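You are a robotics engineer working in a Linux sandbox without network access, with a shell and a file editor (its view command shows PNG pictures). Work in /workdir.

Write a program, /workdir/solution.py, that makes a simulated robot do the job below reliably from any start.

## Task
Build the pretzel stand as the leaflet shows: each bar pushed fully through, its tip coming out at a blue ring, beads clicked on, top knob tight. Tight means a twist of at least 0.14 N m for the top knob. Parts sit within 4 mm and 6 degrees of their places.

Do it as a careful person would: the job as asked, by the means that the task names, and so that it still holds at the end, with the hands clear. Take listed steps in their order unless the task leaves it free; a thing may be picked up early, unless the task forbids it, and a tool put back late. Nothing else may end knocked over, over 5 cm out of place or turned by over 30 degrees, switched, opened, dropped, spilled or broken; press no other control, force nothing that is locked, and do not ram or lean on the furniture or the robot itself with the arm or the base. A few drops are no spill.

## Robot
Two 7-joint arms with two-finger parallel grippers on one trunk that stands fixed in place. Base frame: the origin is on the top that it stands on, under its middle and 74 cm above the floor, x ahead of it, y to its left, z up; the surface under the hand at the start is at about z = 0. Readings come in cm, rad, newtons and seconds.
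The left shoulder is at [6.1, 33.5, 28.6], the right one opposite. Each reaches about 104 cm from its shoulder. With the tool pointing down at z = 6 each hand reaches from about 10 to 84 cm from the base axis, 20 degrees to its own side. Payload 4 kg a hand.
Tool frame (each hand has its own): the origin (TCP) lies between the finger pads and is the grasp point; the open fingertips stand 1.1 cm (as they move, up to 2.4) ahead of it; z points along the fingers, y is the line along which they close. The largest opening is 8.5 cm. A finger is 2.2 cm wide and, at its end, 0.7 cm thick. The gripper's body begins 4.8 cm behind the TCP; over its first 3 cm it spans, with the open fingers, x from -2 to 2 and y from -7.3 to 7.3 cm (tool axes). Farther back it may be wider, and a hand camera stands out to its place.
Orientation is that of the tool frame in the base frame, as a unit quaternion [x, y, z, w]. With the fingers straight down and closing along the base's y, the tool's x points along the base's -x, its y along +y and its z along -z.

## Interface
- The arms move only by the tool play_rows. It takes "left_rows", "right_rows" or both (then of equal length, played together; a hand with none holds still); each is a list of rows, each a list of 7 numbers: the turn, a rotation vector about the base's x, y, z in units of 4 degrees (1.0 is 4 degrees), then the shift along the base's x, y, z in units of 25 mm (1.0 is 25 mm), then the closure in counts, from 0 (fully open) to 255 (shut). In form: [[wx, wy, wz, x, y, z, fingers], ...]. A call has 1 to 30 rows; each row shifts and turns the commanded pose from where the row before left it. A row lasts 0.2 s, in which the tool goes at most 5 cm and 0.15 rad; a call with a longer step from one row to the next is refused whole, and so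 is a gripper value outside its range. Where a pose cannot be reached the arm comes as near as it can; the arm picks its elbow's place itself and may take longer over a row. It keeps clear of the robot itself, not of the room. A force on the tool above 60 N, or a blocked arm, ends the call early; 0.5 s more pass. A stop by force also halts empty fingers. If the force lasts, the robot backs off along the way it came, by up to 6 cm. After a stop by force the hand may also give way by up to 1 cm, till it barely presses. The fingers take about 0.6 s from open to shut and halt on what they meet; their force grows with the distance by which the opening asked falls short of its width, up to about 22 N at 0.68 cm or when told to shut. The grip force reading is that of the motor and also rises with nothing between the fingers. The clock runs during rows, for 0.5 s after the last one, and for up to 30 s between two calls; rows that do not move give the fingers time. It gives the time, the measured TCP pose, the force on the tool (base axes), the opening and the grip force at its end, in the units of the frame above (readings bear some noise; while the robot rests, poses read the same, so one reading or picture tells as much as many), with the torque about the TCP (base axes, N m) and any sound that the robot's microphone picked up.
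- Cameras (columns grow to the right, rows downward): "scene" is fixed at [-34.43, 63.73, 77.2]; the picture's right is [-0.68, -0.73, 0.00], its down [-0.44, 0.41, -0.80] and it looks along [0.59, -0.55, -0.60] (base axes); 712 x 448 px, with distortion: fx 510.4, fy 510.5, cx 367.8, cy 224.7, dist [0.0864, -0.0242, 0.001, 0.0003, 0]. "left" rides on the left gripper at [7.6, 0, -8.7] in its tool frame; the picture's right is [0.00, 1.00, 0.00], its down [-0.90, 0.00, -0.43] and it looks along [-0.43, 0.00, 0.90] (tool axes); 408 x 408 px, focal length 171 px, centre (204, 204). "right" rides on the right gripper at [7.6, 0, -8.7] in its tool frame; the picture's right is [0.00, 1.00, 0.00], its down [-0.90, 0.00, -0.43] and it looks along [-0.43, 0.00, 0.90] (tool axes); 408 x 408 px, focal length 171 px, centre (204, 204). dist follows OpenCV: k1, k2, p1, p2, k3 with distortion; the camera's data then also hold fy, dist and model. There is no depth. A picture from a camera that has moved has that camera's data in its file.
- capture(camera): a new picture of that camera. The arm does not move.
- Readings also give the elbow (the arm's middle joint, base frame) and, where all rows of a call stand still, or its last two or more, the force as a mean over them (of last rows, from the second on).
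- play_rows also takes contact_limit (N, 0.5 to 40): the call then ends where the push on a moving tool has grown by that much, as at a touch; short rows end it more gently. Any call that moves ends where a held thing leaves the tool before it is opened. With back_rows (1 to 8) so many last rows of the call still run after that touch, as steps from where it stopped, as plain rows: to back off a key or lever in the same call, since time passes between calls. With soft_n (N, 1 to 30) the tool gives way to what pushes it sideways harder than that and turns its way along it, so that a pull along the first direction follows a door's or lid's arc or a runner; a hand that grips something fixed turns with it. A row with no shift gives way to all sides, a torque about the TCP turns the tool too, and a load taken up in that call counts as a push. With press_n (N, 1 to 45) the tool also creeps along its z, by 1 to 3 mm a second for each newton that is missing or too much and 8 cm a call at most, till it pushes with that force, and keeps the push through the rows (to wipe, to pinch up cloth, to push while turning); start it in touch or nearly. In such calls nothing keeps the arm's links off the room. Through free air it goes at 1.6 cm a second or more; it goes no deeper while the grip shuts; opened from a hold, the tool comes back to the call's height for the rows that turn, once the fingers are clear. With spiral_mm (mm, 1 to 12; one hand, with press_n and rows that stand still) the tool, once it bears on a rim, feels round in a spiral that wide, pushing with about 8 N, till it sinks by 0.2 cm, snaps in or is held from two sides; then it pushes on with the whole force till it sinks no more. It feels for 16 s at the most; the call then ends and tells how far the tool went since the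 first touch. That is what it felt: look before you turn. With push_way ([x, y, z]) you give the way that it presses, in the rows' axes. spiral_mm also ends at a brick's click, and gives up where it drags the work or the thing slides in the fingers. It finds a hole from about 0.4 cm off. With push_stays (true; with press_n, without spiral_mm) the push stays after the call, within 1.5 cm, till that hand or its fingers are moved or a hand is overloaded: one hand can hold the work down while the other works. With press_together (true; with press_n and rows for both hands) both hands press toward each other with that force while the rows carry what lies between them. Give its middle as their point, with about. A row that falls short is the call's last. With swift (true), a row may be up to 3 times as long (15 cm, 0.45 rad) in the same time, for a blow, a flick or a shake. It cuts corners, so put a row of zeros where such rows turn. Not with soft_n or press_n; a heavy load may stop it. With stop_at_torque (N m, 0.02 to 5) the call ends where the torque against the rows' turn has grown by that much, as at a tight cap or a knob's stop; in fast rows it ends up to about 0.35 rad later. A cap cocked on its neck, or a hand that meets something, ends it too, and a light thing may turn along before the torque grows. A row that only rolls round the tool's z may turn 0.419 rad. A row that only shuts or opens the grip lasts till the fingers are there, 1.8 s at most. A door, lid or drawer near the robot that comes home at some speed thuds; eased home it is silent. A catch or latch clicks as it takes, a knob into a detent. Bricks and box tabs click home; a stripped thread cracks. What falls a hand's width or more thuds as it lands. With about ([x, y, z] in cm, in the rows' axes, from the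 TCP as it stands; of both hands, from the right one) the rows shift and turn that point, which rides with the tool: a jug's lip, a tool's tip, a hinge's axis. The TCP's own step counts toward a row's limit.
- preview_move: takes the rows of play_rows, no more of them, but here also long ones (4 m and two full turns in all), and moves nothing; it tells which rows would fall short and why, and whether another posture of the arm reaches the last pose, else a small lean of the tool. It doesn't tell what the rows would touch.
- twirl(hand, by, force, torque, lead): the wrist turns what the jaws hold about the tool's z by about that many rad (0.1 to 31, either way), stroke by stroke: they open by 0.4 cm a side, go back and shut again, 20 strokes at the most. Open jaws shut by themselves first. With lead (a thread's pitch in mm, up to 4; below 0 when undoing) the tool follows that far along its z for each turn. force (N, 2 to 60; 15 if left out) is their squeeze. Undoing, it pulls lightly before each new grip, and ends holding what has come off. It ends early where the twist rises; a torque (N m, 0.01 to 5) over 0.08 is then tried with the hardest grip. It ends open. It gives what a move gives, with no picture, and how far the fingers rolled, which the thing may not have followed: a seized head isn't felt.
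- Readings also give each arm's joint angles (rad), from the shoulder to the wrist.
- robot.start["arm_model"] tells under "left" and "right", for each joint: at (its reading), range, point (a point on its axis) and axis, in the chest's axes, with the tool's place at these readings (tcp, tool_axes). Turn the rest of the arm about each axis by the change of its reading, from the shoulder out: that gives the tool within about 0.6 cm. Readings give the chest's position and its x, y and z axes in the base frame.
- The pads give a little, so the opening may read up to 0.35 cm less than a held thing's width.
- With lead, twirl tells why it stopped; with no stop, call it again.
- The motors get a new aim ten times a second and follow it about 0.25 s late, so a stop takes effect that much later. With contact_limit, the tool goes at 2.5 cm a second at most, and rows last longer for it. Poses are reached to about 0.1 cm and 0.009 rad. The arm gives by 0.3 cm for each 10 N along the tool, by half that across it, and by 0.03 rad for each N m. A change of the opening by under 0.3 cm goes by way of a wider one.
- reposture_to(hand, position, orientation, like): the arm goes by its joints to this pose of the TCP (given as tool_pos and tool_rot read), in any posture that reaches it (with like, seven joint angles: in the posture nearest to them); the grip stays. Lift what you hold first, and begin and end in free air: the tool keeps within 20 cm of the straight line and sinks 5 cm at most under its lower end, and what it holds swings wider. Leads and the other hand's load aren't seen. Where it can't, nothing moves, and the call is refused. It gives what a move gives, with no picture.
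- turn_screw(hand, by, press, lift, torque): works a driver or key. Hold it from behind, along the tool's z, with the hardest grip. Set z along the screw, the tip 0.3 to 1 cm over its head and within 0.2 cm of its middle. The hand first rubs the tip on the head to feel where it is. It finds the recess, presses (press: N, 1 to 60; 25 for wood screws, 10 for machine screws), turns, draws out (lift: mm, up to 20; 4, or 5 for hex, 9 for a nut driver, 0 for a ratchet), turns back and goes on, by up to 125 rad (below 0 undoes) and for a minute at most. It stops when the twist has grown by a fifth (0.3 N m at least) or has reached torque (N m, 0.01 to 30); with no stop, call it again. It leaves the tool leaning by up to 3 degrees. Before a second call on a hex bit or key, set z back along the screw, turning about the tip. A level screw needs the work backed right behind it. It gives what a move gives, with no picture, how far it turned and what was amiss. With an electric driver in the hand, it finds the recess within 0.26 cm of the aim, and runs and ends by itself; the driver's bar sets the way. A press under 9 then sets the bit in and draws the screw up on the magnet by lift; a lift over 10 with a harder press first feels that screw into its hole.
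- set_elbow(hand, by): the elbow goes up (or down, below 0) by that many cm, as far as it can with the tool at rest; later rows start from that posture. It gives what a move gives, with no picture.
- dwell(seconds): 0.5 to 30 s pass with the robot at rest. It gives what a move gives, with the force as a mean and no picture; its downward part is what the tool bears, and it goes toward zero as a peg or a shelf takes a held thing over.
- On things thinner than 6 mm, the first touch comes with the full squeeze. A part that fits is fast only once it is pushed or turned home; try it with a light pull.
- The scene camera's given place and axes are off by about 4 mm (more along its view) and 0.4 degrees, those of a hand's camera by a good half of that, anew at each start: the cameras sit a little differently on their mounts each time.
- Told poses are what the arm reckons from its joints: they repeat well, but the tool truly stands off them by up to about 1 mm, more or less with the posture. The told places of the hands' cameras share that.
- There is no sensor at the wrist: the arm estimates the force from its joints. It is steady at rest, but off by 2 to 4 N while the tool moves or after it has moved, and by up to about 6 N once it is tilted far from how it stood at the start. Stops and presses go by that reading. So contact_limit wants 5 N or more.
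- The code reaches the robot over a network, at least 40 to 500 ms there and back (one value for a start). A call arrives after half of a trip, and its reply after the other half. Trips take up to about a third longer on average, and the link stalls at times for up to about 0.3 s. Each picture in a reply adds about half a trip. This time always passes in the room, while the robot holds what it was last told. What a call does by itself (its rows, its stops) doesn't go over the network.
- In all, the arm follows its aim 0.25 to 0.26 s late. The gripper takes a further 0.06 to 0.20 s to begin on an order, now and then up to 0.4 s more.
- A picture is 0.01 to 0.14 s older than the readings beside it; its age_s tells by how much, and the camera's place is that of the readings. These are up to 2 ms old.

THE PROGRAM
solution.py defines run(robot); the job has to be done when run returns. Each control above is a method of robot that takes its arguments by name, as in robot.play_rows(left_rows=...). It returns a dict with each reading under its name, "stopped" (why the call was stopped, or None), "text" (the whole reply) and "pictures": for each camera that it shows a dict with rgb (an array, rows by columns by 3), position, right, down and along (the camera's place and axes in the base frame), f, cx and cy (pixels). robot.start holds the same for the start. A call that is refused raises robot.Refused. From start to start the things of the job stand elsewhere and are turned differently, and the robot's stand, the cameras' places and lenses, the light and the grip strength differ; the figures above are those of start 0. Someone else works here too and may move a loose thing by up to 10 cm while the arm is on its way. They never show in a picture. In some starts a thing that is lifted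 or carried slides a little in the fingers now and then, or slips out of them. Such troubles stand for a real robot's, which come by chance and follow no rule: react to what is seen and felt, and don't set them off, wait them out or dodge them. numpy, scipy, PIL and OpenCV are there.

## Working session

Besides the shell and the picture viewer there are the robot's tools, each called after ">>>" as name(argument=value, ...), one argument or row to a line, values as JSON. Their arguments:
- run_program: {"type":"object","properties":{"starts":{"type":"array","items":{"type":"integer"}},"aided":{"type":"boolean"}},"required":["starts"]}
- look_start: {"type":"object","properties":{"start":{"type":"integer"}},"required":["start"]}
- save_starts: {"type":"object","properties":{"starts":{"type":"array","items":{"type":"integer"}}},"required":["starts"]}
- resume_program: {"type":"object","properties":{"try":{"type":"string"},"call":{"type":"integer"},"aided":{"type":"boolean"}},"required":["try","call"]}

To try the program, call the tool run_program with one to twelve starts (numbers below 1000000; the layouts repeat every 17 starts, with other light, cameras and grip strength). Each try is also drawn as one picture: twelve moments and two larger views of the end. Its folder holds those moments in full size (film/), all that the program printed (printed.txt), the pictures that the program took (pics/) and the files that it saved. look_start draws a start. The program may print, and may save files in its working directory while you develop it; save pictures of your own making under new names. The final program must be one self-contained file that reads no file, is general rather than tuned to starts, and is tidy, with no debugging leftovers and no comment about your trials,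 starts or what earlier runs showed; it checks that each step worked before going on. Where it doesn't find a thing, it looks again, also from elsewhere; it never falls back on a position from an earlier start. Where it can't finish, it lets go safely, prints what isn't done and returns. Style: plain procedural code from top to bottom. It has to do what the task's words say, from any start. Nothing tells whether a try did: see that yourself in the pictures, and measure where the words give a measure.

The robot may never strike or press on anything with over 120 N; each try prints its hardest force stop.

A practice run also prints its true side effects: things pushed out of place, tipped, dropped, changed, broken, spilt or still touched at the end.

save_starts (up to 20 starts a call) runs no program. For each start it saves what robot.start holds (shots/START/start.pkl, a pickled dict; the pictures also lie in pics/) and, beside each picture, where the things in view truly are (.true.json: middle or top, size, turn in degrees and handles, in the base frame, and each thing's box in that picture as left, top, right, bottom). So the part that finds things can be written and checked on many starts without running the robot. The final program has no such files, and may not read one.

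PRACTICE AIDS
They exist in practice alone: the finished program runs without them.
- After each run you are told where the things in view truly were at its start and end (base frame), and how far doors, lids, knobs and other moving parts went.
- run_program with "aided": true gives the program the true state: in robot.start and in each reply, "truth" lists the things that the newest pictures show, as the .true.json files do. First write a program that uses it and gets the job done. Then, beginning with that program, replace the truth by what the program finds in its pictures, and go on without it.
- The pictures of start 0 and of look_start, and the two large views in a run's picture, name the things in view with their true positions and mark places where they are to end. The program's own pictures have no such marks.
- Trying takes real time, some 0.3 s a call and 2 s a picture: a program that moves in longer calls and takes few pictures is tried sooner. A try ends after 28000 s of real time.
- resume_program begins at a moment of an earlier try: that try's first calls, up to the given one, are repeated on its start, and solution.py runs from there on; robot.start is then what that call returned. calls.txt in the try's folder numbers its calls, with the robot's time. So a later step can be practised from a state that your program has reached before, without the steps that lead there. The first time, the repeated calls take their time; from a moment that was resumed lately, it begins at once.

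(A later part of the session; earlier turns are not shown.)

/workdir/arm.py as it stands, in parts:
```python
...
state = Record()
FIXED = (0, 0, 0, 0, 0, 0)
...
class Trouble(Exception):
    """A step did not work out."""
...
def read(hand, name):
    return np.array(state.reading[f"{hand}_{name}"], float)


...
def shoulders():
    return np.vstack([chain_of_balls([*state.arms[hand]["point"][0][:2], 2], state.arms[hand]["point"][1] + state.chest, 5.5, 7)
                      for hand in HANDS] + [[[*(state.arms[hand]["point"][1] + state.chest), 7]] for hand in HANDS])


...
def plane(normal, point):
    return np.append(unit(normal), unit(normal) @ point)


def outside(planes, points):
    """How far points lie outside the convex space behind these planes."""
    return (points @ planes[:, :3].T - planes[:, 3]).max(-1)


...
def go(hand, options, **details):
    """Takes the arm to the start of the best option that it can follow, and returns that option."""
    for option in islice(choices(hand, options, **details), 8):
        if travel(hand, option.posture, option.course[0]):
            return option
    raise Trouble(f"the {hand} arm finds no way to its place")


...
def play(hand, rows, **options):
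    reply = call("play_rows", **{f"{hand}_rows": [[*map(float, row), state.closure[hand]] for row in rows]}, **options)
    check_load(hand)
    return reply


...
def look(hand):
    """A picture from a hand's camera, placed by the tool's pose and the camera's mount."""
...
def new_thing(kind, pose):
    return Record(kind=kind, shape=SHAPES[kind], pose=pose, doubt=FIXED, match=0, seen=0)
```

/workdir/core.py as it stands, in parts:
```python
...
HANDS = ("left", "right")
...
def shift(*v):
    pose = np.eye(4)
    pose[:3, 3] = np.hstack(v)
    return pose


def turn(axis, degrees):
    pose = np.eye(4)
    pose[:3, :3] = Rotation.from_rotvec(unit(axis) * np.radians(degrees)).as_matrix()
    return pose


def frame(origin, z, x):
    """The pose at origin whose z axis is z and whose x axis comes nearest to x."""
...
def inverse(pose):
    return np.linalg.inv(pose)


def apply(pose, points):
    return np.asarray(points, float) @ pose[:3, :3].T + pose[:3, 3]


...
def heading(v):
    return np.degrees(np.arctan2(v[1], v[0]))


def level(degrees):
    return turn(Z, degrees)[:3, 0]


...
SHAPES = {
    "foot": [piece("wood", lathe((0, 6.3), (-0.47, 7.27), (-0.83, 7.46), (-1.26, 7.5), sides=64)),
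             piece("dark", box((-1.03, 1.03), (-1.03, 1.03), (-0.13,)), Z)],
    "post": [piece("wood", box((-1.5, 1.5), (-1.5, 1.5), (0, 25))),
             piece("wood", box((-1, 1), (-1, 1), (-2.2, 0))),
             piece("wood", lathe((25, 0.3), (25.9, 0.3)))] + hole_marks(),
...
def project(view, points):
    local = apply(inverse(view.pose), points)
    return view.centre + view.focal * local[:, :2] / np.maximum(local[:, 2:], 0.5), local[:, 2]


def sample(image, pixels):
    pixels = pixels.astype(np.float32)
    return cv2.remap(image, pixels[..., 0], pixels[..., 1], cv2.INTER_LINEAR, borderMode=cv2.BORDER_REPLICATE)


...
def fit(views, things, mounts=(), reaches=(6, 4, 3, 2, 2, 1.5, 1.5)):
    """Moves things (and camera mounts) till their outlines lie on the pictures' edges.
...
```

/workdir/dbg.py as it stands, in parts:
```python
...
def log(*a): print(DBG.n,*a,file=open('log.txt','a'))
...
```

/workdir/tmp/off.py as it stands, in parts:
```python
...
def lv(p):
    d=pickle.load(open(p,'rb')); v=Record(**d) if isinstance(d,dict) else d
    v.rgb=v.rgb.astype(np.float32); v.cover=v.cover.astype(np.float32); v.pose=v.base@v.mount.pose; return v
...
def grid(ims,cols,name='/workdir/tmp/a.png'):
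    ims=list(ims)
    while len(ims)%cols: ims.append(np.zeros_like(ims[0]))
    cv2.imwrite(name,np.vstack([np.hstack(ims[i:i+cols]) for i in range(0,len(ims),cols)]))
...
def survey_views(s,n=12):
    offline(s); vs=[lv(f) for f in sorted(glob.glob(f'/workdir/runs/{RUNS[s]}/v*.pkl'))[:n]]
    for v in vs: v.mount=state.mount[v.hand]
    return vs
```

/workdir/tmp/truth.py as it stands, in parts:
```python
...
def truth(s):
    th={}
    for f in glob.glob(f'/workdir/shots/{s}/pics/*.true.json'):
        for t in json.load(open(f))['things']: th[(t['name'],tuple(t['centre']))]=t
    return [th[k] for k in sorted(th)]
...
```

View /workdir/tmp/a.png

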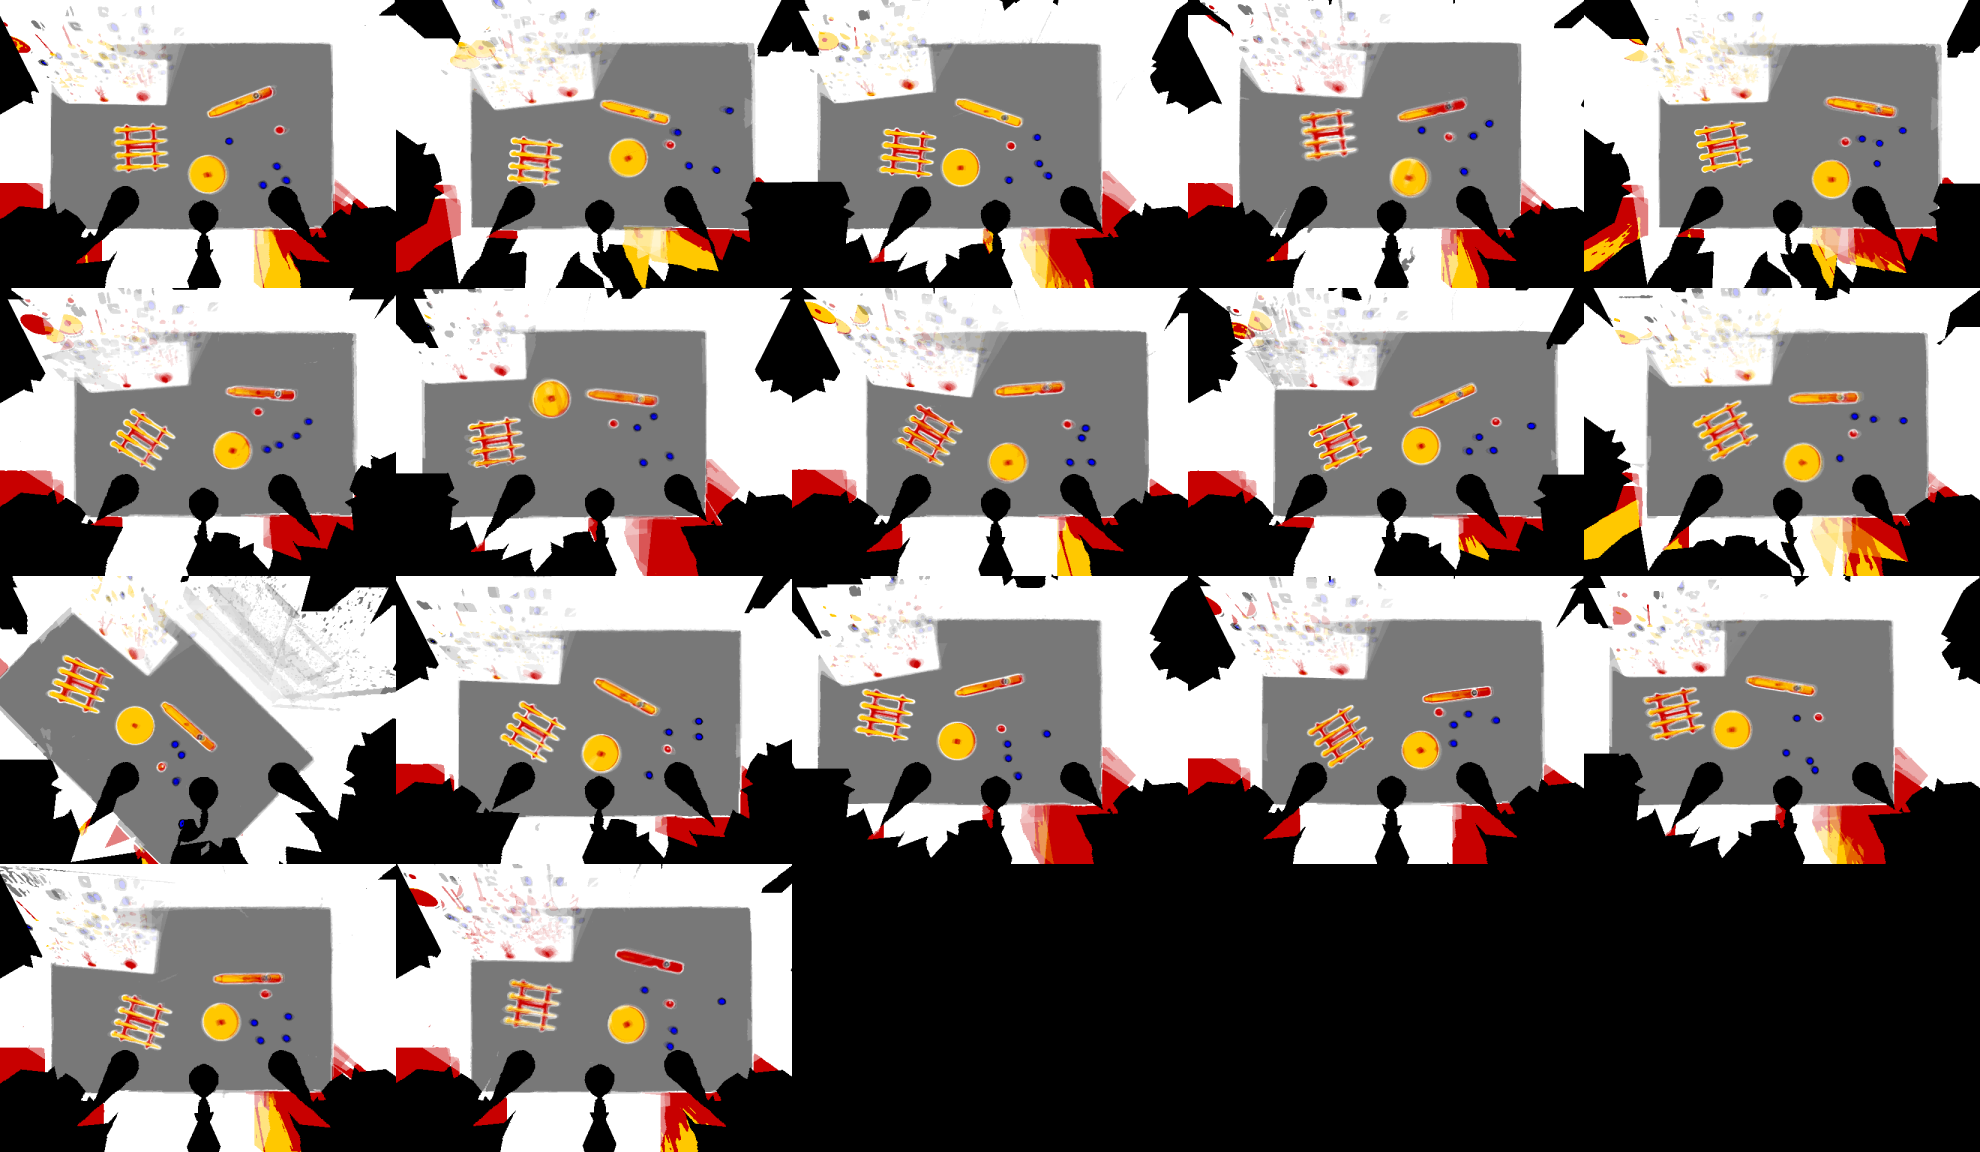

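```bash
cd /workdir && cat > see.py <<'E'


# ---------------------------------------------------------------- the table from above

CELL = 0.3
CELLS = np.stack(np.meshgrid(np.arange(-30, 90, CELL), np.arange(-80, 85, CELL), 0.0, indexing="ij"), -1)[:, :, 0]


def colours(view, height):
    """A view laid onto a level plane: which cells show, and which have each colour, as judged against the table."""
    pixels, depth = project(view, (CELLS + height * Z).reshape(-1, 3))
    pixels, depth = pixels.reshape(*CELLS.shape[:2], 2), depth.reshape(CELLS.shape[:2])
    shown = (depth > 2) & (pixels > 1).all(-1) & (pixels < np.array(view.rgb.shape[1::-1]) - 2).all(-1)
    shown &= sample(view.cover, pixels) > depth
    red, _, blue = np.log(sample(cv2.GaussianBlur(view.rgb.astype(np.float32), (0, 0), 0.7), pixels) + 3).transpose(2, 0, 1)
    if view.hand not in state.table_tone:
        state.table_tone[view.hand] = np.percentile((red - blue)[shown & (abs(CELLS[..., 0] - 28) < 17) & (abs(CELLS[..., 1]) < 35)], 25)
    warmth = red - blue - state.table_tone[view.hand] - 0.01
    table = shown & (abs(warmth) < 0.08)
    light = red > np.median(red[table]) - 0.05 if table.any() else False
    return shown, {"table": table, "blue": warmth < -0.35, "warm": warmth > 0.42, "light": (warmth > 0.42) & light}


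def shares(views, height):
    """For each colour and cell, the share of the views showing that cell which see this colour there."""
    seen, sums = np.zeros(CELLS.shape[:2], np.float32), {}
    for view in views:
        shown, masks = colours(view, height)
        seen += shown
        sums = {colour: sums.get(colour, 0) + (mask & shown).astype(np.float32) for colour, mask in masks.items()}
    return {colour: np.where(seen > 0, total / np.maximum(seen, 1), np.nan) for colour, total in sums.items()}


def largest_patch(mask, width):
    """The cells of the largest patch that is at least this wide."""
    mask = cv2.morphologyEx(mask.astype(np.uint8), cv2.MORPH_OPEN, np.ones((int(width / CELL) | 1,) * 2))
    count, labels, sizes, _ = cv2.connectedComponentsWithStats(mask)
    if count < 2:
        raise Trouble("the table and the leaflet cannot be made out")
    return CELLS[labels == 1 + sizes[1:, cv2.CC_STAT_AREA].argmax()][::7]


def straight_side(points, headings):
    """Of these outward headings, the one along which the points end in the longest straight edge."""
    reaches = (points @ level(a) for a in headings)
    return level(headings[np.argmax([(reach > np.percentile(reach, 99.8) - 1.5).sum() for reach in reaches])])


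def find_room(seen):
    """The table stands in a corner: walls run along its far and right sides."""
    points = largest_patch(seen["table"] > 0.6, 3)
    ahead = straight_side(points, np.arange(-65, 25, 0.5))
    sides = [ahead, np.cross(ahead, Z), -ahead, np.cross(Z, ahead)]
    state.table = np.array([[*side, max((points @ side).max(), (shoulders()[:, :3] @ side).max() + 10)] for side in sides])
    state.room = np.vstack([state.table + np.outer([-1.5, -1.5, 25, 30], [0, 0, 0, 1]), plane(-Z, 0 * Z), plane(Z, 100 * Z)])


def find_leaflet(seen):
    """The leaflet leans back from its front edge; the arms keep out of the wedge behind that."""
    paper = cv2.blur(((seen["table"] < 0.25) & (seen["warm"] < 0.6)).astype(np.float32), (7, 7)) > 0.5
    points = largest_patch(paper & (outside(state.table, CELLS) < -1), 4)
    front = straight_side(points, heading(state.table[2]) + np.arange(-40, 40, 0.5))
    along, edge = np.cross(front, Z), (points @ front).max() * front
    ends = points[(edge - points) @ front < 6] @ along
    state.leaflet = np.array([plane(front + 0.5 * Z, edge), plane(Z, 27 * Z),
                              [*along, ends.max() + 1], [*-along, 1 - ends.min()]])


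# ---------------------------------------------------------------- finding the loose parts

LYING = frame([0, 0, 0], X, Z)
KINDS = {
    "foot": Record(colour="warm", rests=[shift(0, 0, 3)], headings=[0], doubt=[1, 1, 0, 0, 0, 10],
                   variants=[turn(Z, a) for a in range(0, 90, 22)]),
    "post": Record(colour="warm", rests=[shift(-11.4, 0, 1.5) @ LYING], headings=range(0, 180, 3), doubt=[0.1, 1, 1, 3, 0.3, 0.5],
                   variants=[end @ turn(Z, a) for end in (np.eye(4), shift(0, 0, 22.8) @ turn(X, 180)) for a in range(0, 360, 90)]),
    "bar": Record(colour="light", rests=[shift(-1, 0, 2.07) @ LYING, shift(-1, 0, 0.85) @ turn(Y, 2) @ LYING],
                  headings=range(0, 360, 4), doubt=[0.15, 1, 1, 3, 0.5, 0],
                  variants=[end @ shift(0, 0, d) for end in (np.eye(4), shift(0, 0, 1.9) @ turn(X, 180)) for d in (-0.6, 0.6)]),
    "knob": Record(colour="warm", rests=[shift(0, 0, 1.8)], headings=[0], doubt=[1, 1, 0.05, 0, 0, 0], variants=[np.eye(4)]),
    "bead": Record(colour="blue", rests=[shift(0, 0, 1.05), shift(0, 0, 4.1)], headings=[0], doubt=[1, 1, 0.05, 0, 0, 0],
                   variants=[np.eye(4)]),
}


def footprint(kind, pose, corner=CELLS[0, 0], size=CELLS.shape[:2], margin=0.0):
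    """The cells that a part covers when seen from straight above."""
    mask = np.zeros(size, np.uint8)
    for part in SHAPES[kind]:
        cells = (apply(pose, part.corners) - corner)[:, 1::-1] / CELL
        cv2.fillConvexPoly(mask, cv2.convexHull(np.round(cells * 16).astype(np.int32)), 1, shift=4)
    return cv2.distanceTransform(1 - mask, cv2.DIST_L2, 3) * CELL <= margin


def likely_poses(kind, layers, taken):
    """Resting poses in which this kind of part fills its outline with its colour and has none around it, best first."""
    about = KINDS[kind]
    half = int(abs(apply(about.rests[0], np.vstack([part.corners for part in SHAPES[kind]]))[:, :2]).max() / CELL) + 8
    best, which, poses = np.zeros(taken.shape, np.float32), np.zeros(taken.shape, int), []
    for rest in about.rests:
        share = np.nan_to_num(layers(rest[2, 3])[about.colour], nan=0.4) * ~taken
        for pose in (turn(Z, a) @ rest for a in about.headings):
            body, rim, ring = (footprint(kind, pose, -half * CELL, (2 * half + 1,) * 2, margin) for margin in (0, 0.5, 1.4))
            score = cv2.filter2D(share, -1, (body / body.sum() - (ring & ~rim) / (ring & ~rim).sum()).astype(np.float32))
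            which[score > best], best = len(poses), np.maximum(best, score)
            poses.append(pose)
    while (best * ~taken).max() > 0.4:
        cell = np.unravel_index((best * ~taken).argmax(), best.shape)
        pose = shift(CELLS[cell]) @ poses[which[cell]]
        best[footprint(kind, pose, margin=0.6)] = 0
        yield pose


def best_fit(kind, poses, views, doubt, others=()):
    """Of a part's fits from several first guesses, the one that the pictures confirm best."""
    trials = [new_thing(kind, pose) for pose in poses]
    for trial in trials:
        refit(trial, views, doubt, others)
    return max(trials, key=lambda trial: trial.match)


def refit(thing, views, doubt, others=(), mounts=()):
    thing.doubt = doubt
    fit(views, [thing, *others], mounts)
    thing.doubt = FIXED
    return thing.match


def find_parts(kind, count, views, layers, taken):
    """Up to count parts of this kind, lying on cells that are not yet taken."""
    found, about = [], KINDS[kind]
    for pose in islice(likely_poses(kind, layers, taken), count + 3 if count else 0):
        thing = best_fit(kind, [pose @ variant for variant in about.variants], views, about.doubt)
        if thing.match > 0.55:
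            found.append(thing)
            taken |= footprint(kind, thing.pose, margin=0.8)
        if len(found) == count:
            break
    return found


def look_round(hand, spot):
    """Pictures all round from over this spot or near it. Only the wrist rolls, so they also show how the camera sits."""
    steps = [[x, y, 0] for x in range(-18, 19, 6) for y in range(-18, 19, 6)]
    option = go(hand, [Record(cost=np.linalg.norm(step) / 2, way=way,
                              course=[frame(np.add(spot, step), -Z, level(a + way * b)) for b in range(0, 289, 36)])
                       for step in steps for way in (1, -1) for a in range(0, 360, 30)])
    views = [look(hand)]
    for _ in range(4):
        play(hand, [[0, 0, option.way * 6, 0, 0, 0]] * 3)
        views.append(look(hand))
    return views
E
cat > tmp/s2.py <<'E'
exec(open('/workdir/tmp/off.py').read())
import time,functools
KN={'round foot':'foot','square post':'post','hanging bar':'bar','end bead':'bead','top knob':'knob'}
MID={'foot':-1.5,'post':11.85,'bar':0.95,'bead':0,'knob':0}
for s in map(int,sys.argv[1:]):
    t0=time.time(); vs=survey_views(s); find_room(shares(vs[:2],0)); r0=state.table.copy()
    layers=functools.cache(lambda z:shares(vs,z)); find_room(layers(0)); find_leaflet(layers(0))
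    l=[t for t in truth(s) if t['name']=='leaflet'][0]; n=level(l['yaw']-90); c=np.array([*l['centre'][:2],0])+9.65*n; a=np.cross(n,Z)
    print(s,'room',round(heading(r0[0]),1),r0[:,3],round(heading(state.table[0]),1),state.table[:,3],'leaf',np.array([c+21*a,c-21*a])@state.leaflet[[0,2,3],:3].T.reshape(3,3)[:,0]-state.leaflet[0,3],(c+21*a)@state.leaflet[2,:3]-state.leaflet[2,3],(c-21*a)@state.leaflet[3,:3]-state.leaflet[3,3])
    taken=(outside(state.table,CELLS)>0)|(outside(state.leaflet,CELLS)<0)
    for kind,n in (('foot',1),('post',1),('bar',4),('knob',1),('bead',4)):
        F=find_parts(kind,n,vs,layers,taken); o=''
        if kind=='foot' and F:
            for h in HANDS: refit(F[0],[v for v in vs[2:] if v.hand==h],KINDS['foot'].doubt,mounts=[state.mount[h]])
        for f in F:
            m=apply(f.pose,[0,0,MID[kind]]); T=[t for t in truth(s) if KN.get(t['name'])==kind]; t=min(T,key=lambda t:np.linalg.norm(m-t['centre']))
            o+=f" [{np.linalg.norm(m-t['centre']):.2f} m{f.match:.2f}"+(f" h{heading(f.pose[:3,2]):.0f}" if kind in('post','bar') else '')+(f" up{f.pose[2,0]:.1f}" if kind=='post' else '')+(f" dh{(heading(f.pose[:3,0])-t['yaw']+45)%90-45:.0f}" if kind=='foot' else '')+"]"
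        print('  ',kind,len(F),o,round(time.time()-t0,1))
E
sed -i 's/^    v=Record(\*\*d)/XX/' tmp/off.py; (python3 tmp/s2.py 0 3 10 > tmp/o1.txt &  python3 tmp/s2.py 4 13 16 > tmp/o2.txt; wait); cat tmp/o1.txt tmp/o2.txt
```

```text
Traceback (most recent call last):
  File "/workdir/tmp/s2.py", line 8, in <module>
    l=[t for t in truth(s) if t['name']=='leaflet'][0]; n=level(l['yaw']-90); c=np.array([*l['centre'][:2],0])+9.65*n; a=np.cross(n,Z)
                  ^^^^^
NameError: name 'truth' is not defined
Traceback (most recent call last):
  File "/workdir/tmp/s2.py", line 8, in <module>
    l=[t for t in truth(s) if t['name']=='leaflet'][0]; n=level(l['yaw']-90); c=np.array([*l['centre'][:2],0])+9.65*n; a=np.cross(n,Z)
                  ^^^^^
NameError: name 'truth' is not defined
```

```bash
cd /workdir && echo "sys.path.insert(0,'/workdir/tmp'); from truth import truth" >> tmp/off.py; export OMP_NUM_THREADS=1; (python3 tmp/s2.py 0 3 10 > tmp/o1.txt &  python3 tmp/s2.py 4 13 16 > tmp/o2.txt; wait); cat tmp/o1.txt tmp/o2.txt
```

```text
0 room -0.5 [73.07 54.33  4.29 65.  ] 0.5 [72.69 54.99  6.74 65.08] leaf [ 0.23 -0.1 ] -5.195226732840013 -0.539955122704658
   foot 1  [0.31 m1.00 dh0] 1.9
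   post 1  [0.47 m0.80 h-69 up1.0] 5.9
   bar 4  [0.17 m0.98 h-87] [0.14 m0.95 h-87] [0.49 m0.93 h-88] [0.17 m0.97 h-87] 12.5
   knob 1  [0.08 m0.82] 12.9
   bead 4  [0.18 m0.85] [0.12 m0.88] [0.25 m0.93] [0.15 m0.73] 13.8
3 room 0.5 [73.15 55.05  4.61 64.31] -0.5 [73.33 54.65  6.49 65.13] leaf [0.1  0.43] -4.454525843995675 -0.21223511258827088
   foot 1  [0.22 m1.00 dh-1] 1.3
   post 1  [0.19 m0.90 h-78 up1.0] 3.9
   bar 4  [0.64 m0.92 h-82] [0.21 m0.91 h-83] [0.07 m0.89 h-83] [0.77 m0.77 h-83] 10.8
   knob 1  [0.06 m0.76] 11.4
   bead 4  [0.08 m0.90] [0.11 m0.75] [0.06 m0.85] [0.20 m0.77] 12.6
10 room -45.0 [42.57 29.09 36.77 94.68] -45.0 [42.57 29.09 36.77 94.68] leaf [-0.07 -0.07] -1.7238372802223125 -0.8063871537636373
   foot 1  [0.21 m0.99 dh-1] 1.6
   post 1  [0.16 m0.85 h-131 up1.0] 5.3
   bar 4  [0.25 m0.99 h-112] [0.28 m0.99 h-112] [0.24 m0.98 h-112] [0.21 m0.97 h-112] 11.0
   knob 1  [0.09 m0.90] 11.4
   bead 4  [0.13 m0.83] [0.10 m0.85] [0.14 m0.92] [18.28 m1.00] 12.3
4 room 5.5 [67.06 69.77  7.19 42.7 ] 6.0 [68.4  69.91 11.91 54.13] leaf [-0.37 -0.04] -9.12964836192748 -0.33142920218983374
   foot 1  [0.23 m1.00 dh-1] 1.6
   post 1  [0.18 m0.91 h-100 up1.0] 4.5
   bar 4  [0.13 m0.94 h-79] [0.20 m0.95 h-79] [0.13 m0.96 h-79] [0.27 m0.93 h-79] 9.9
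   knob 1  [0.13 m0.89] 10.3
   bead 4  [0.08 m0.99] [0.07 m0.89] [0.08 m0.99] [0.12 m0.98] 11.2
13 room 0.5 [72.59 64.85  4.29 54.68] 0.5 [72.55 64.93  6.55 54.68] leaf [0.35 0.02] -1.883269086266786 -0.7822630339199588
   foot 1  [0.16 m1.00 dh0] 1.7
   post 1  [0.19 m0.89 h-83 up1.0] 4.9
   bar 4  [0.27 m0.99 h-58] [5.03 m0.98 h-58] [0.27 m0.99 h-58] [0.28 m0.97 h-58] 10.2
   knob 1  [0.09 m0.83] 10.7
   bead 4  [0.15 m0.86] [0.18 m0.90] [0.10 m0.80] [0.13 m0.79] 11.8
16 room 0.5 [72.67 64.84  4.67 54.36] 0.5 [72.59 64.9   6.51 54.34] leaf [ 0.24 -0.09] -1.0102477710243107 -0.6770619117608341
   foot 1  [0.11 m1.00 dh0] 2.0
   post 1  [0.24 m0.89 h-103 up1.0] 5.7
   bar 4  [0.18 m0.84 h-100] [0.17 m0.86 h-100] [0.32 m0.85 h-100] [0.16 m0.88 h-100] 12.4
   knob 1  [0.18 m0.85] 12.8
   bead 4  [0.15 m0.98] [0.14 m0.91] [0.18 m0.87] [0.13 m0.74] 13.6
```

```bash
cd /workdir && python3 - <<'E'
exec(open('/workdir/tmp/off.py').read())
vs=survey_views(4); ims=[]
for v in (vs[0],vs[1],vs[2]):
    colours(v,0); w=np.log(cv2.GaussianBlur(v.rgb,(0,0),1)+3); w=w[...,0]-w[...,2]
    ims+=[v.rgb[...,::-1].astype(np.uint8),cv2.applyColorMap(np.clip((w-state.table_tone[v.hand])*500+128,0,255).astype(np.uint8),cv2.COLORMAP_JET)]
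print(state.table_tone); grid(ims,4)
E
```

```text
{'left': np.float32(-0.06347346), 'right': np.float32(-0.21882582)}
```

View /workdir/tmp/a.png

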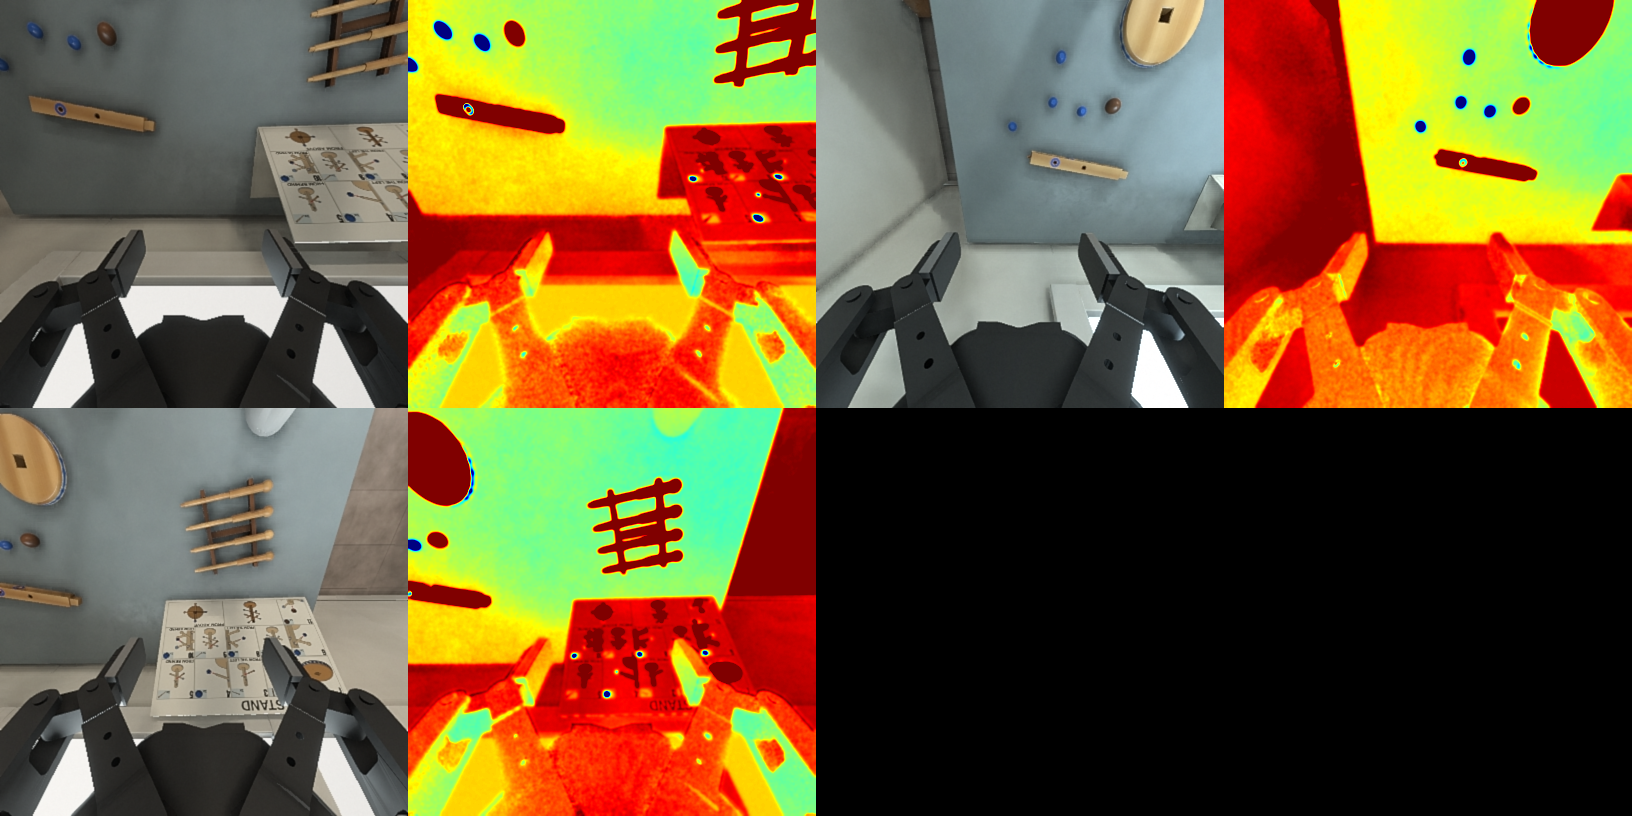

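```bash
cd /workdir && python3 - <<'E'
s=open('see.py').read()
i=s.index('    warmth = red - blue - state'); j=s.index('def shares(')
s=s[:i]+'''    tones, places = np.dstack([red - blue, red]), CELLS + Z
    warmth, light = red - blue - state.table_tone[view.hand], 0 * red
    for _ in range(3):
        table = (shown & (abs(warmth) < 0.07))[::5, ::5]
        if table.sum() > 200:
            trend = np.linalg.lstsq(places[::5, ::5][table], tones[::5, ::5][table], rcond=None)[0]
            warmth, light = (tones - places @ trend).transpose(2, 0, 1)
    return shown, {"table": abs(warmth) < 0.07, "blue": warmth < -0.35, "warm": warmth > 0.4, "light": (warmth > 0.4) & (light > -0.05)}


'''+s[j:]
open('see.py','w').write(s)
E
export OMP_NUM_THREADS=1; (python3 tmp/s2.py 0 1 2 3 4 5 6 7 8 > tmp/o1.txt &  python3 tmp/s2.py 9 10 11 12 13 14 15 16 > tmp/o2.txt; wait); cat tmp/o1.txt tmp/o2.txt | grep room | cut -c1-150;  cat tmp/o1.txt tmp/o2.txt | grep -v room | awk '{print $1,$2}' | sort | uniq -c; cat tmp/o1.txt tmp/o2.txt | grep -E '^   (post|bar)' | cut -c1-120
```

```text
0 room -0.5 [73.21 54.35  4.29 65.02] 0.5 [72.82 55.04  6.55 64.84] leaf [ 0.2  -0.13] -4.59543233785466 -0.5242489537199368
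1 room 0.0 [72.6  65.3   4.   43.46] 0.5 [72.65 65.24  7.15 54.23] leaf [-0.3   0.03] -3.507087824968238 -0.922327596020363
2 room -0.5 [73.03 43.81  4.48 75.24] 0.5 [72.79 45.03  6.25 74.37] leaf [-0.08 -0.08] -2.751794552086281 -0.9723750896339887
3 room 0.5 [73.16 54.95  4.61 64.32] -0.5 [73.26 54.44  6.59 65.17] leaf [0.27 0.27] -3.8669024269001824 -0.3558685529132717
4 room 0.5 [72.89 65.44  4.29 43.4 ] 0.5 [72.79 64.98  6.48 54.05] leaf [-0.42 -0.1 ] -3.739351891551898 -0.9783421041293385
5 room 0.5 [72.35 65.16  4.29 53.83] 0.5 [72.3  65.01  6.46 54.29] leaf [ 0.27 -0.06] -4.58147300054592 -0.7923210073343534
6 room -1.0 [73.88 44.89  4.58 75.66] 0.5 [73.28 45.67  6.55 74.38] leaf [-0.01 -0.01] -1.573200488465801 -0.8161998335598213
7 room -0.5 [73.52 64.28  4.29 55.11] 0.5 [72.57 64.87  6.73 54.65] leaf [-0.16  0.17] -3.7137649050079773 -0.754552008535736
8 room 0.5 [72.61 70.36  4.29 43.34] 0.5 [72.41 70.25  7.15 49.94] leaf [-0.15 -0.15] 12.372727613689747 -0.9259798668896586
9 room 0.5 [73.24 60.09  4.29 59.69] 0.5 [72.46 60.11  6.29 59.33] leaf [ 0.06 -0.27] -5.320702593520721 -0.879137483348349
10 room -44.5 [42.98 29.33 36.49 95.07] -45.0 [42.57 29.09 36.98 94.89] leaf [-0.05 -0.05] -1.408638910046463 -0.8063871537636373
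11 room -0.5 [68.16 59.6   4.29 60.43] 0.0 [67.8 59.3 11.4 59.8] leaf [-0.18  0.14] -0.5785994423259382 -0.6801689391368448
12 room -0.5 [72.63 44.08  4.31 75.18] -0.5 [72.79 44.51  6.53 75.15] leaf [-0.19  0.14] -3.078974928632725 -1.1156498805424544
13 room 0.5 [72.9  64.86  4.29 54.41] 0.5 [72.54 64.92  6.55 54.7 ] leaf [0.26 0.26] -1.8338358607494527 -0.812033172224238
14 room 0.5 [72.37 45.13  4.29 74.49] 0.5 [72.39 45.08  6.44 74.48] leaf [-0.14  0.19] -3.8505846513188686 -0.8414586590054576
15 room 0.5 [72.67 54.42  4.72 63.91] 0.5 [72.52 54.62  6.25 64.38] leaf [-0.11 -0.11] -2.530212056720373 -0.8714530203827842
16 room 0.0 [72.9  64.4   4.38 54.7 ] 0.5 [72.6  64.91  6.51 54.34] leaf [ 0.25 -0.08] -0.4968373054549673 -0.6613557427761094
      1 bar 3
     16 bar 4
      1 bead 3
     16 bead 4
     17 foot 1
     17 knob 1
     17 post 1
   post 1  [0.47 m0.80 h-69 up1.0] 7.6
   bar 4  [0.17 m0.98 h-87] [0.14 m0.98 h-87] [0.14 m0.95 h-87] [0.17 m0.97 h-87] 17.3
   post 1  [0.23 m0.87 h-104 up1.0] 7.0
   bar 4  [0.25 m0.92 h-96] [0.31 m0.91 h-96] [0.31 m0.92 h-96] [0.32 m0.94 h-96] 15.4
   post 1  [0.15 m0.91 h-109 up1.0] 7.7
   bar 4  [0.18 m0.99 h-96] [0.17 m0.99 h-96] [0.23 m0.99 h-96] [0.67 m0.94 h-96] 16.6
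   post 1  [0.19 m0.90 h-78 up1.0] 6.7
   bar 3  [0.21 m0.96 h-82] [0.21 m0.91 h-83] [0.75 m0.81 h-83] 14.5
   post 1  [0.18 m0.91 h-100 up1.0] 6.8
   bar 4  [0.13 m0.94 h-79] [0.20 m0.95 h-79] [0.12 m0.96 h-79] [0.27 m0.93 h-79] 14.2
   post 1  [0.17 m0.89 h-94 up1.0] 7.7
   bar 4  [0.08 m0.92 h-122] [0.18 m0.95 h-122] [0.17 m0.97 h-123] [0.13 m0.96 h-122] 16.4
   post 1  [0.38 m0.82 h-97 up1.0] 6.4
   bar 4  [0.22 m0.86 h-82] [0.16 m0.79 h-82] [0.20 m0.87 h-82] [0.19 m0.84 h-82] 12.9
   post 1  [0.17 m0.82 h-86 up1.0] 6.1
   bar 4  [0.23 m0.79 h-119] [0.17 m0.87 h-119] [0.13 m0.88 h-120] [0.32 m0.86 h-119] 14.3
   post 1  [0.16 m0.90 h-66 up1.0] 6.1
   bar 4  [0.32 m0.99 h-67] [0.32 m0.99 h-67] [0.28 m0.99 h-67] [0.28 m0.99 h-67] 13.2
   post 1  [0.26 m0.84 h-89 up1.0] 8.0
   bar 4  [0.13 m0.98 h-63] [0.08 m0.98 h-63] [0.04 m0.98 h-63] [0.12 m0.97 h-63] 18.1
   post 1  [0.16 m0.85 h-131 up1.0] 7.8
   bar 4  [0.28 m0.99 h-112] [0.24 m0.98 h-112] [0.21 m0.97 h-112] [0.25 m0.99 h-112] 17.2
   post 1  [0.20 m0.86 h-118 up1.0] 6.8
   bar 4  [0.18 m0.94 h-120] [0.15 m0.98 h-120] [0.29 m0.98 h-120] [0.20 m0.97 h-120] 15.5
   post 1  [0.24 m0.89 h-77 up1.0] 6.9
   bar 4  [1.00 m0.92 h-101] [1.05 m0.93 h-101] [1.10 m0.92 h-101] [1.00 m0.90 h-101] 15.3
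   post 1  [0.19 m0.89 h-83 up1.0] 6.7
   bar 4  [0.27 m0.99 h-58] [5.03 m0.98 h-58] [0.27 m0.99 h-58] [0.28 m0.97 h-58] 15.7
   post 1  [0.14 m0.90 h-100 up1.0] 7.8
   bar 4  [0.16 m0.99 h-77] [0.15 m0.99 h-77] [0.18 m0.99 h-77] [0.23 m0.98 h-77] 15.7
   post 1  [0.17 m0.89 h-89 up1.0] 6.0
   bar 4  [0.13 m0.90 h-107] [0.08 m0.96 h-107] [0.10 m0.92 h-107] [0.19 m0.94 h-107] 13.5
   post 1  [0.24 m0.89 h-103 up1.0] 5.4
   bar 4  [0.18 m0.84 h-100] [0.17 m0.86 h-100] [0.21 m0.92 h-100] [0.16 m0.88 h-100] 12.9
```

```bash
cd /workdir && grep -B6 'bead 3' tmp/o1.txt tmp/o2.txt | cut -c1-150 | grep -E 'room|bead 3'; cat > tmp/s3.py <<'E'
exec(open('/workdir/tmp/off.py').read())
import functools
ims=[]
for s in (3,12,8,10):
    vs=survey_views(s); layers=functools.cache(lambda z:shares(vs,z)); find_room(layers(0)); find_leaflet(layers(0))
    L=layers(2.07); im=np.nan_to_num(np.dstack([L['blue']+.5*L['table'],L['light']+.5*L['table'],L['warm']+.5*L['table']]))*255
    ims.append(cv2.resize(im[::-1,::-1].astype(np.uint8),None,fx=1.6,fy=1.6))
    if s in(3,12):
        taken=(outside(state.table,CELLS)>0)|(outside(state.leaflet,CELLS)<0)
        for k in ('foot','post'): find_parts(k,1,vs,layers,taken)
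        for p in islice(likely_poses('bar',layers,taken),7):
            print(s,apply(p,[0,0,.95]),round(heading(p[:3,2])),[(round(refit(t,vs,KINDS['bar'].doubt),2),round(float((inverse(p)@t.pose)[2,3]),1)) for t in [new_thing('bar',p@shift(0,0,d)) for d in (-1.5,-.75,0,.75,1.5)]])
grid(ims,2); print([t['centre'] for t in truth(12) if 'bar' in t['name']])
E
python3 tmp/s3.py
```

```text
tmp/o1.txt-6 room -1.0 [73.88 44.89  4.58 75.66] 0.5 [73.28 45.67  6.55 74.38] leaf [-0.01 -0.01] -1.573200488465801 -0.8161998335598213
tmp/o1.txt:   bead 3  [0.19 m0.57] [0.24 m0.81] [0.19 m0.59] 14.5
3 [41.39 27.45  2.07] -84 [(np.float64(0.71), 0.8), (np.float64(0.74), 1.0), (np.float64(0.74), 1.0), (np.float64(0.74), 1.0), (np.float64(0.74), 1.0)]
3 [36.29 26.25  2.07] -84 [(np.float64(0.65), 0.4), (np.float64(0.66), 0.4), (np.float64(0.65), 0.4), (np.float64(0.65), 0.4), (np.float64(0.66), 0.4)]
12 [34.21 45.75  0.82] -100 [(np.float64(0.95), -0.1), (np.float64(0.95), -0.1), (np.float64(0.95), -0.1), (np.float64(0.95), -0.1), (np.float64(0.95), -0.1)]
12 [29.11 46.95  0.82] -100 [(np.float64(0.95), 0.1), (np.float64(0.95), 0.1), (np.float64(0.95), 0.1), (np.float64(0.95), 0.1), (np.float64(0.95), 0.2)]
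12 [24.01 47.85  0.82] -100 [(np.float64(0.93), 0.0), (np.float64(0.93), 0.1), (np.float64(0.93), 0.1), (np.float64(0.93), 0.1), (np.float64(0.93), 0.2)]
12 [39.61 45.15  0.82] -100 [(np.float64(0.94), 0.2), (np.float64(0.94), 0.2), (np.float64(0.95), 0.2), (np.float64(0.95), 0.2), (np.float64(0.95), 0.3)]
12 [26.09 59.15  0.82] 80 [(np.float64(0.4), -1.1), (np.float64(0.4), -0.5), (np.float64(0.4), -0.4), (np.float64(0.42), -0.2), (np.float64(0.37), 0.8)]
12 [36.29 57.05  0.82] 80 [(np.float64(0.49), -0.8), (np.float64(0.5), -0.4), (np.float64(0.49), -0.1), (np.float64(0.5), -0.0), (np.float64(0.46), 0.8)]
12 [31.19 58.25  0.82] 80 [(np.float64(0.44), -1.3), (np.float64(0.45), -0.3), (np.float64(0.45), -0.3), (np.float64(0.45), -0.3), (np.float64(0.41), 0.4)]
[[31.8, 45.9, 1.0], [24.2, 46.9, 2.0], [29.1, 46.0, 2.0], [34.2, 45.0, 2.0], [39.3, 44.0, 2.0]]
```

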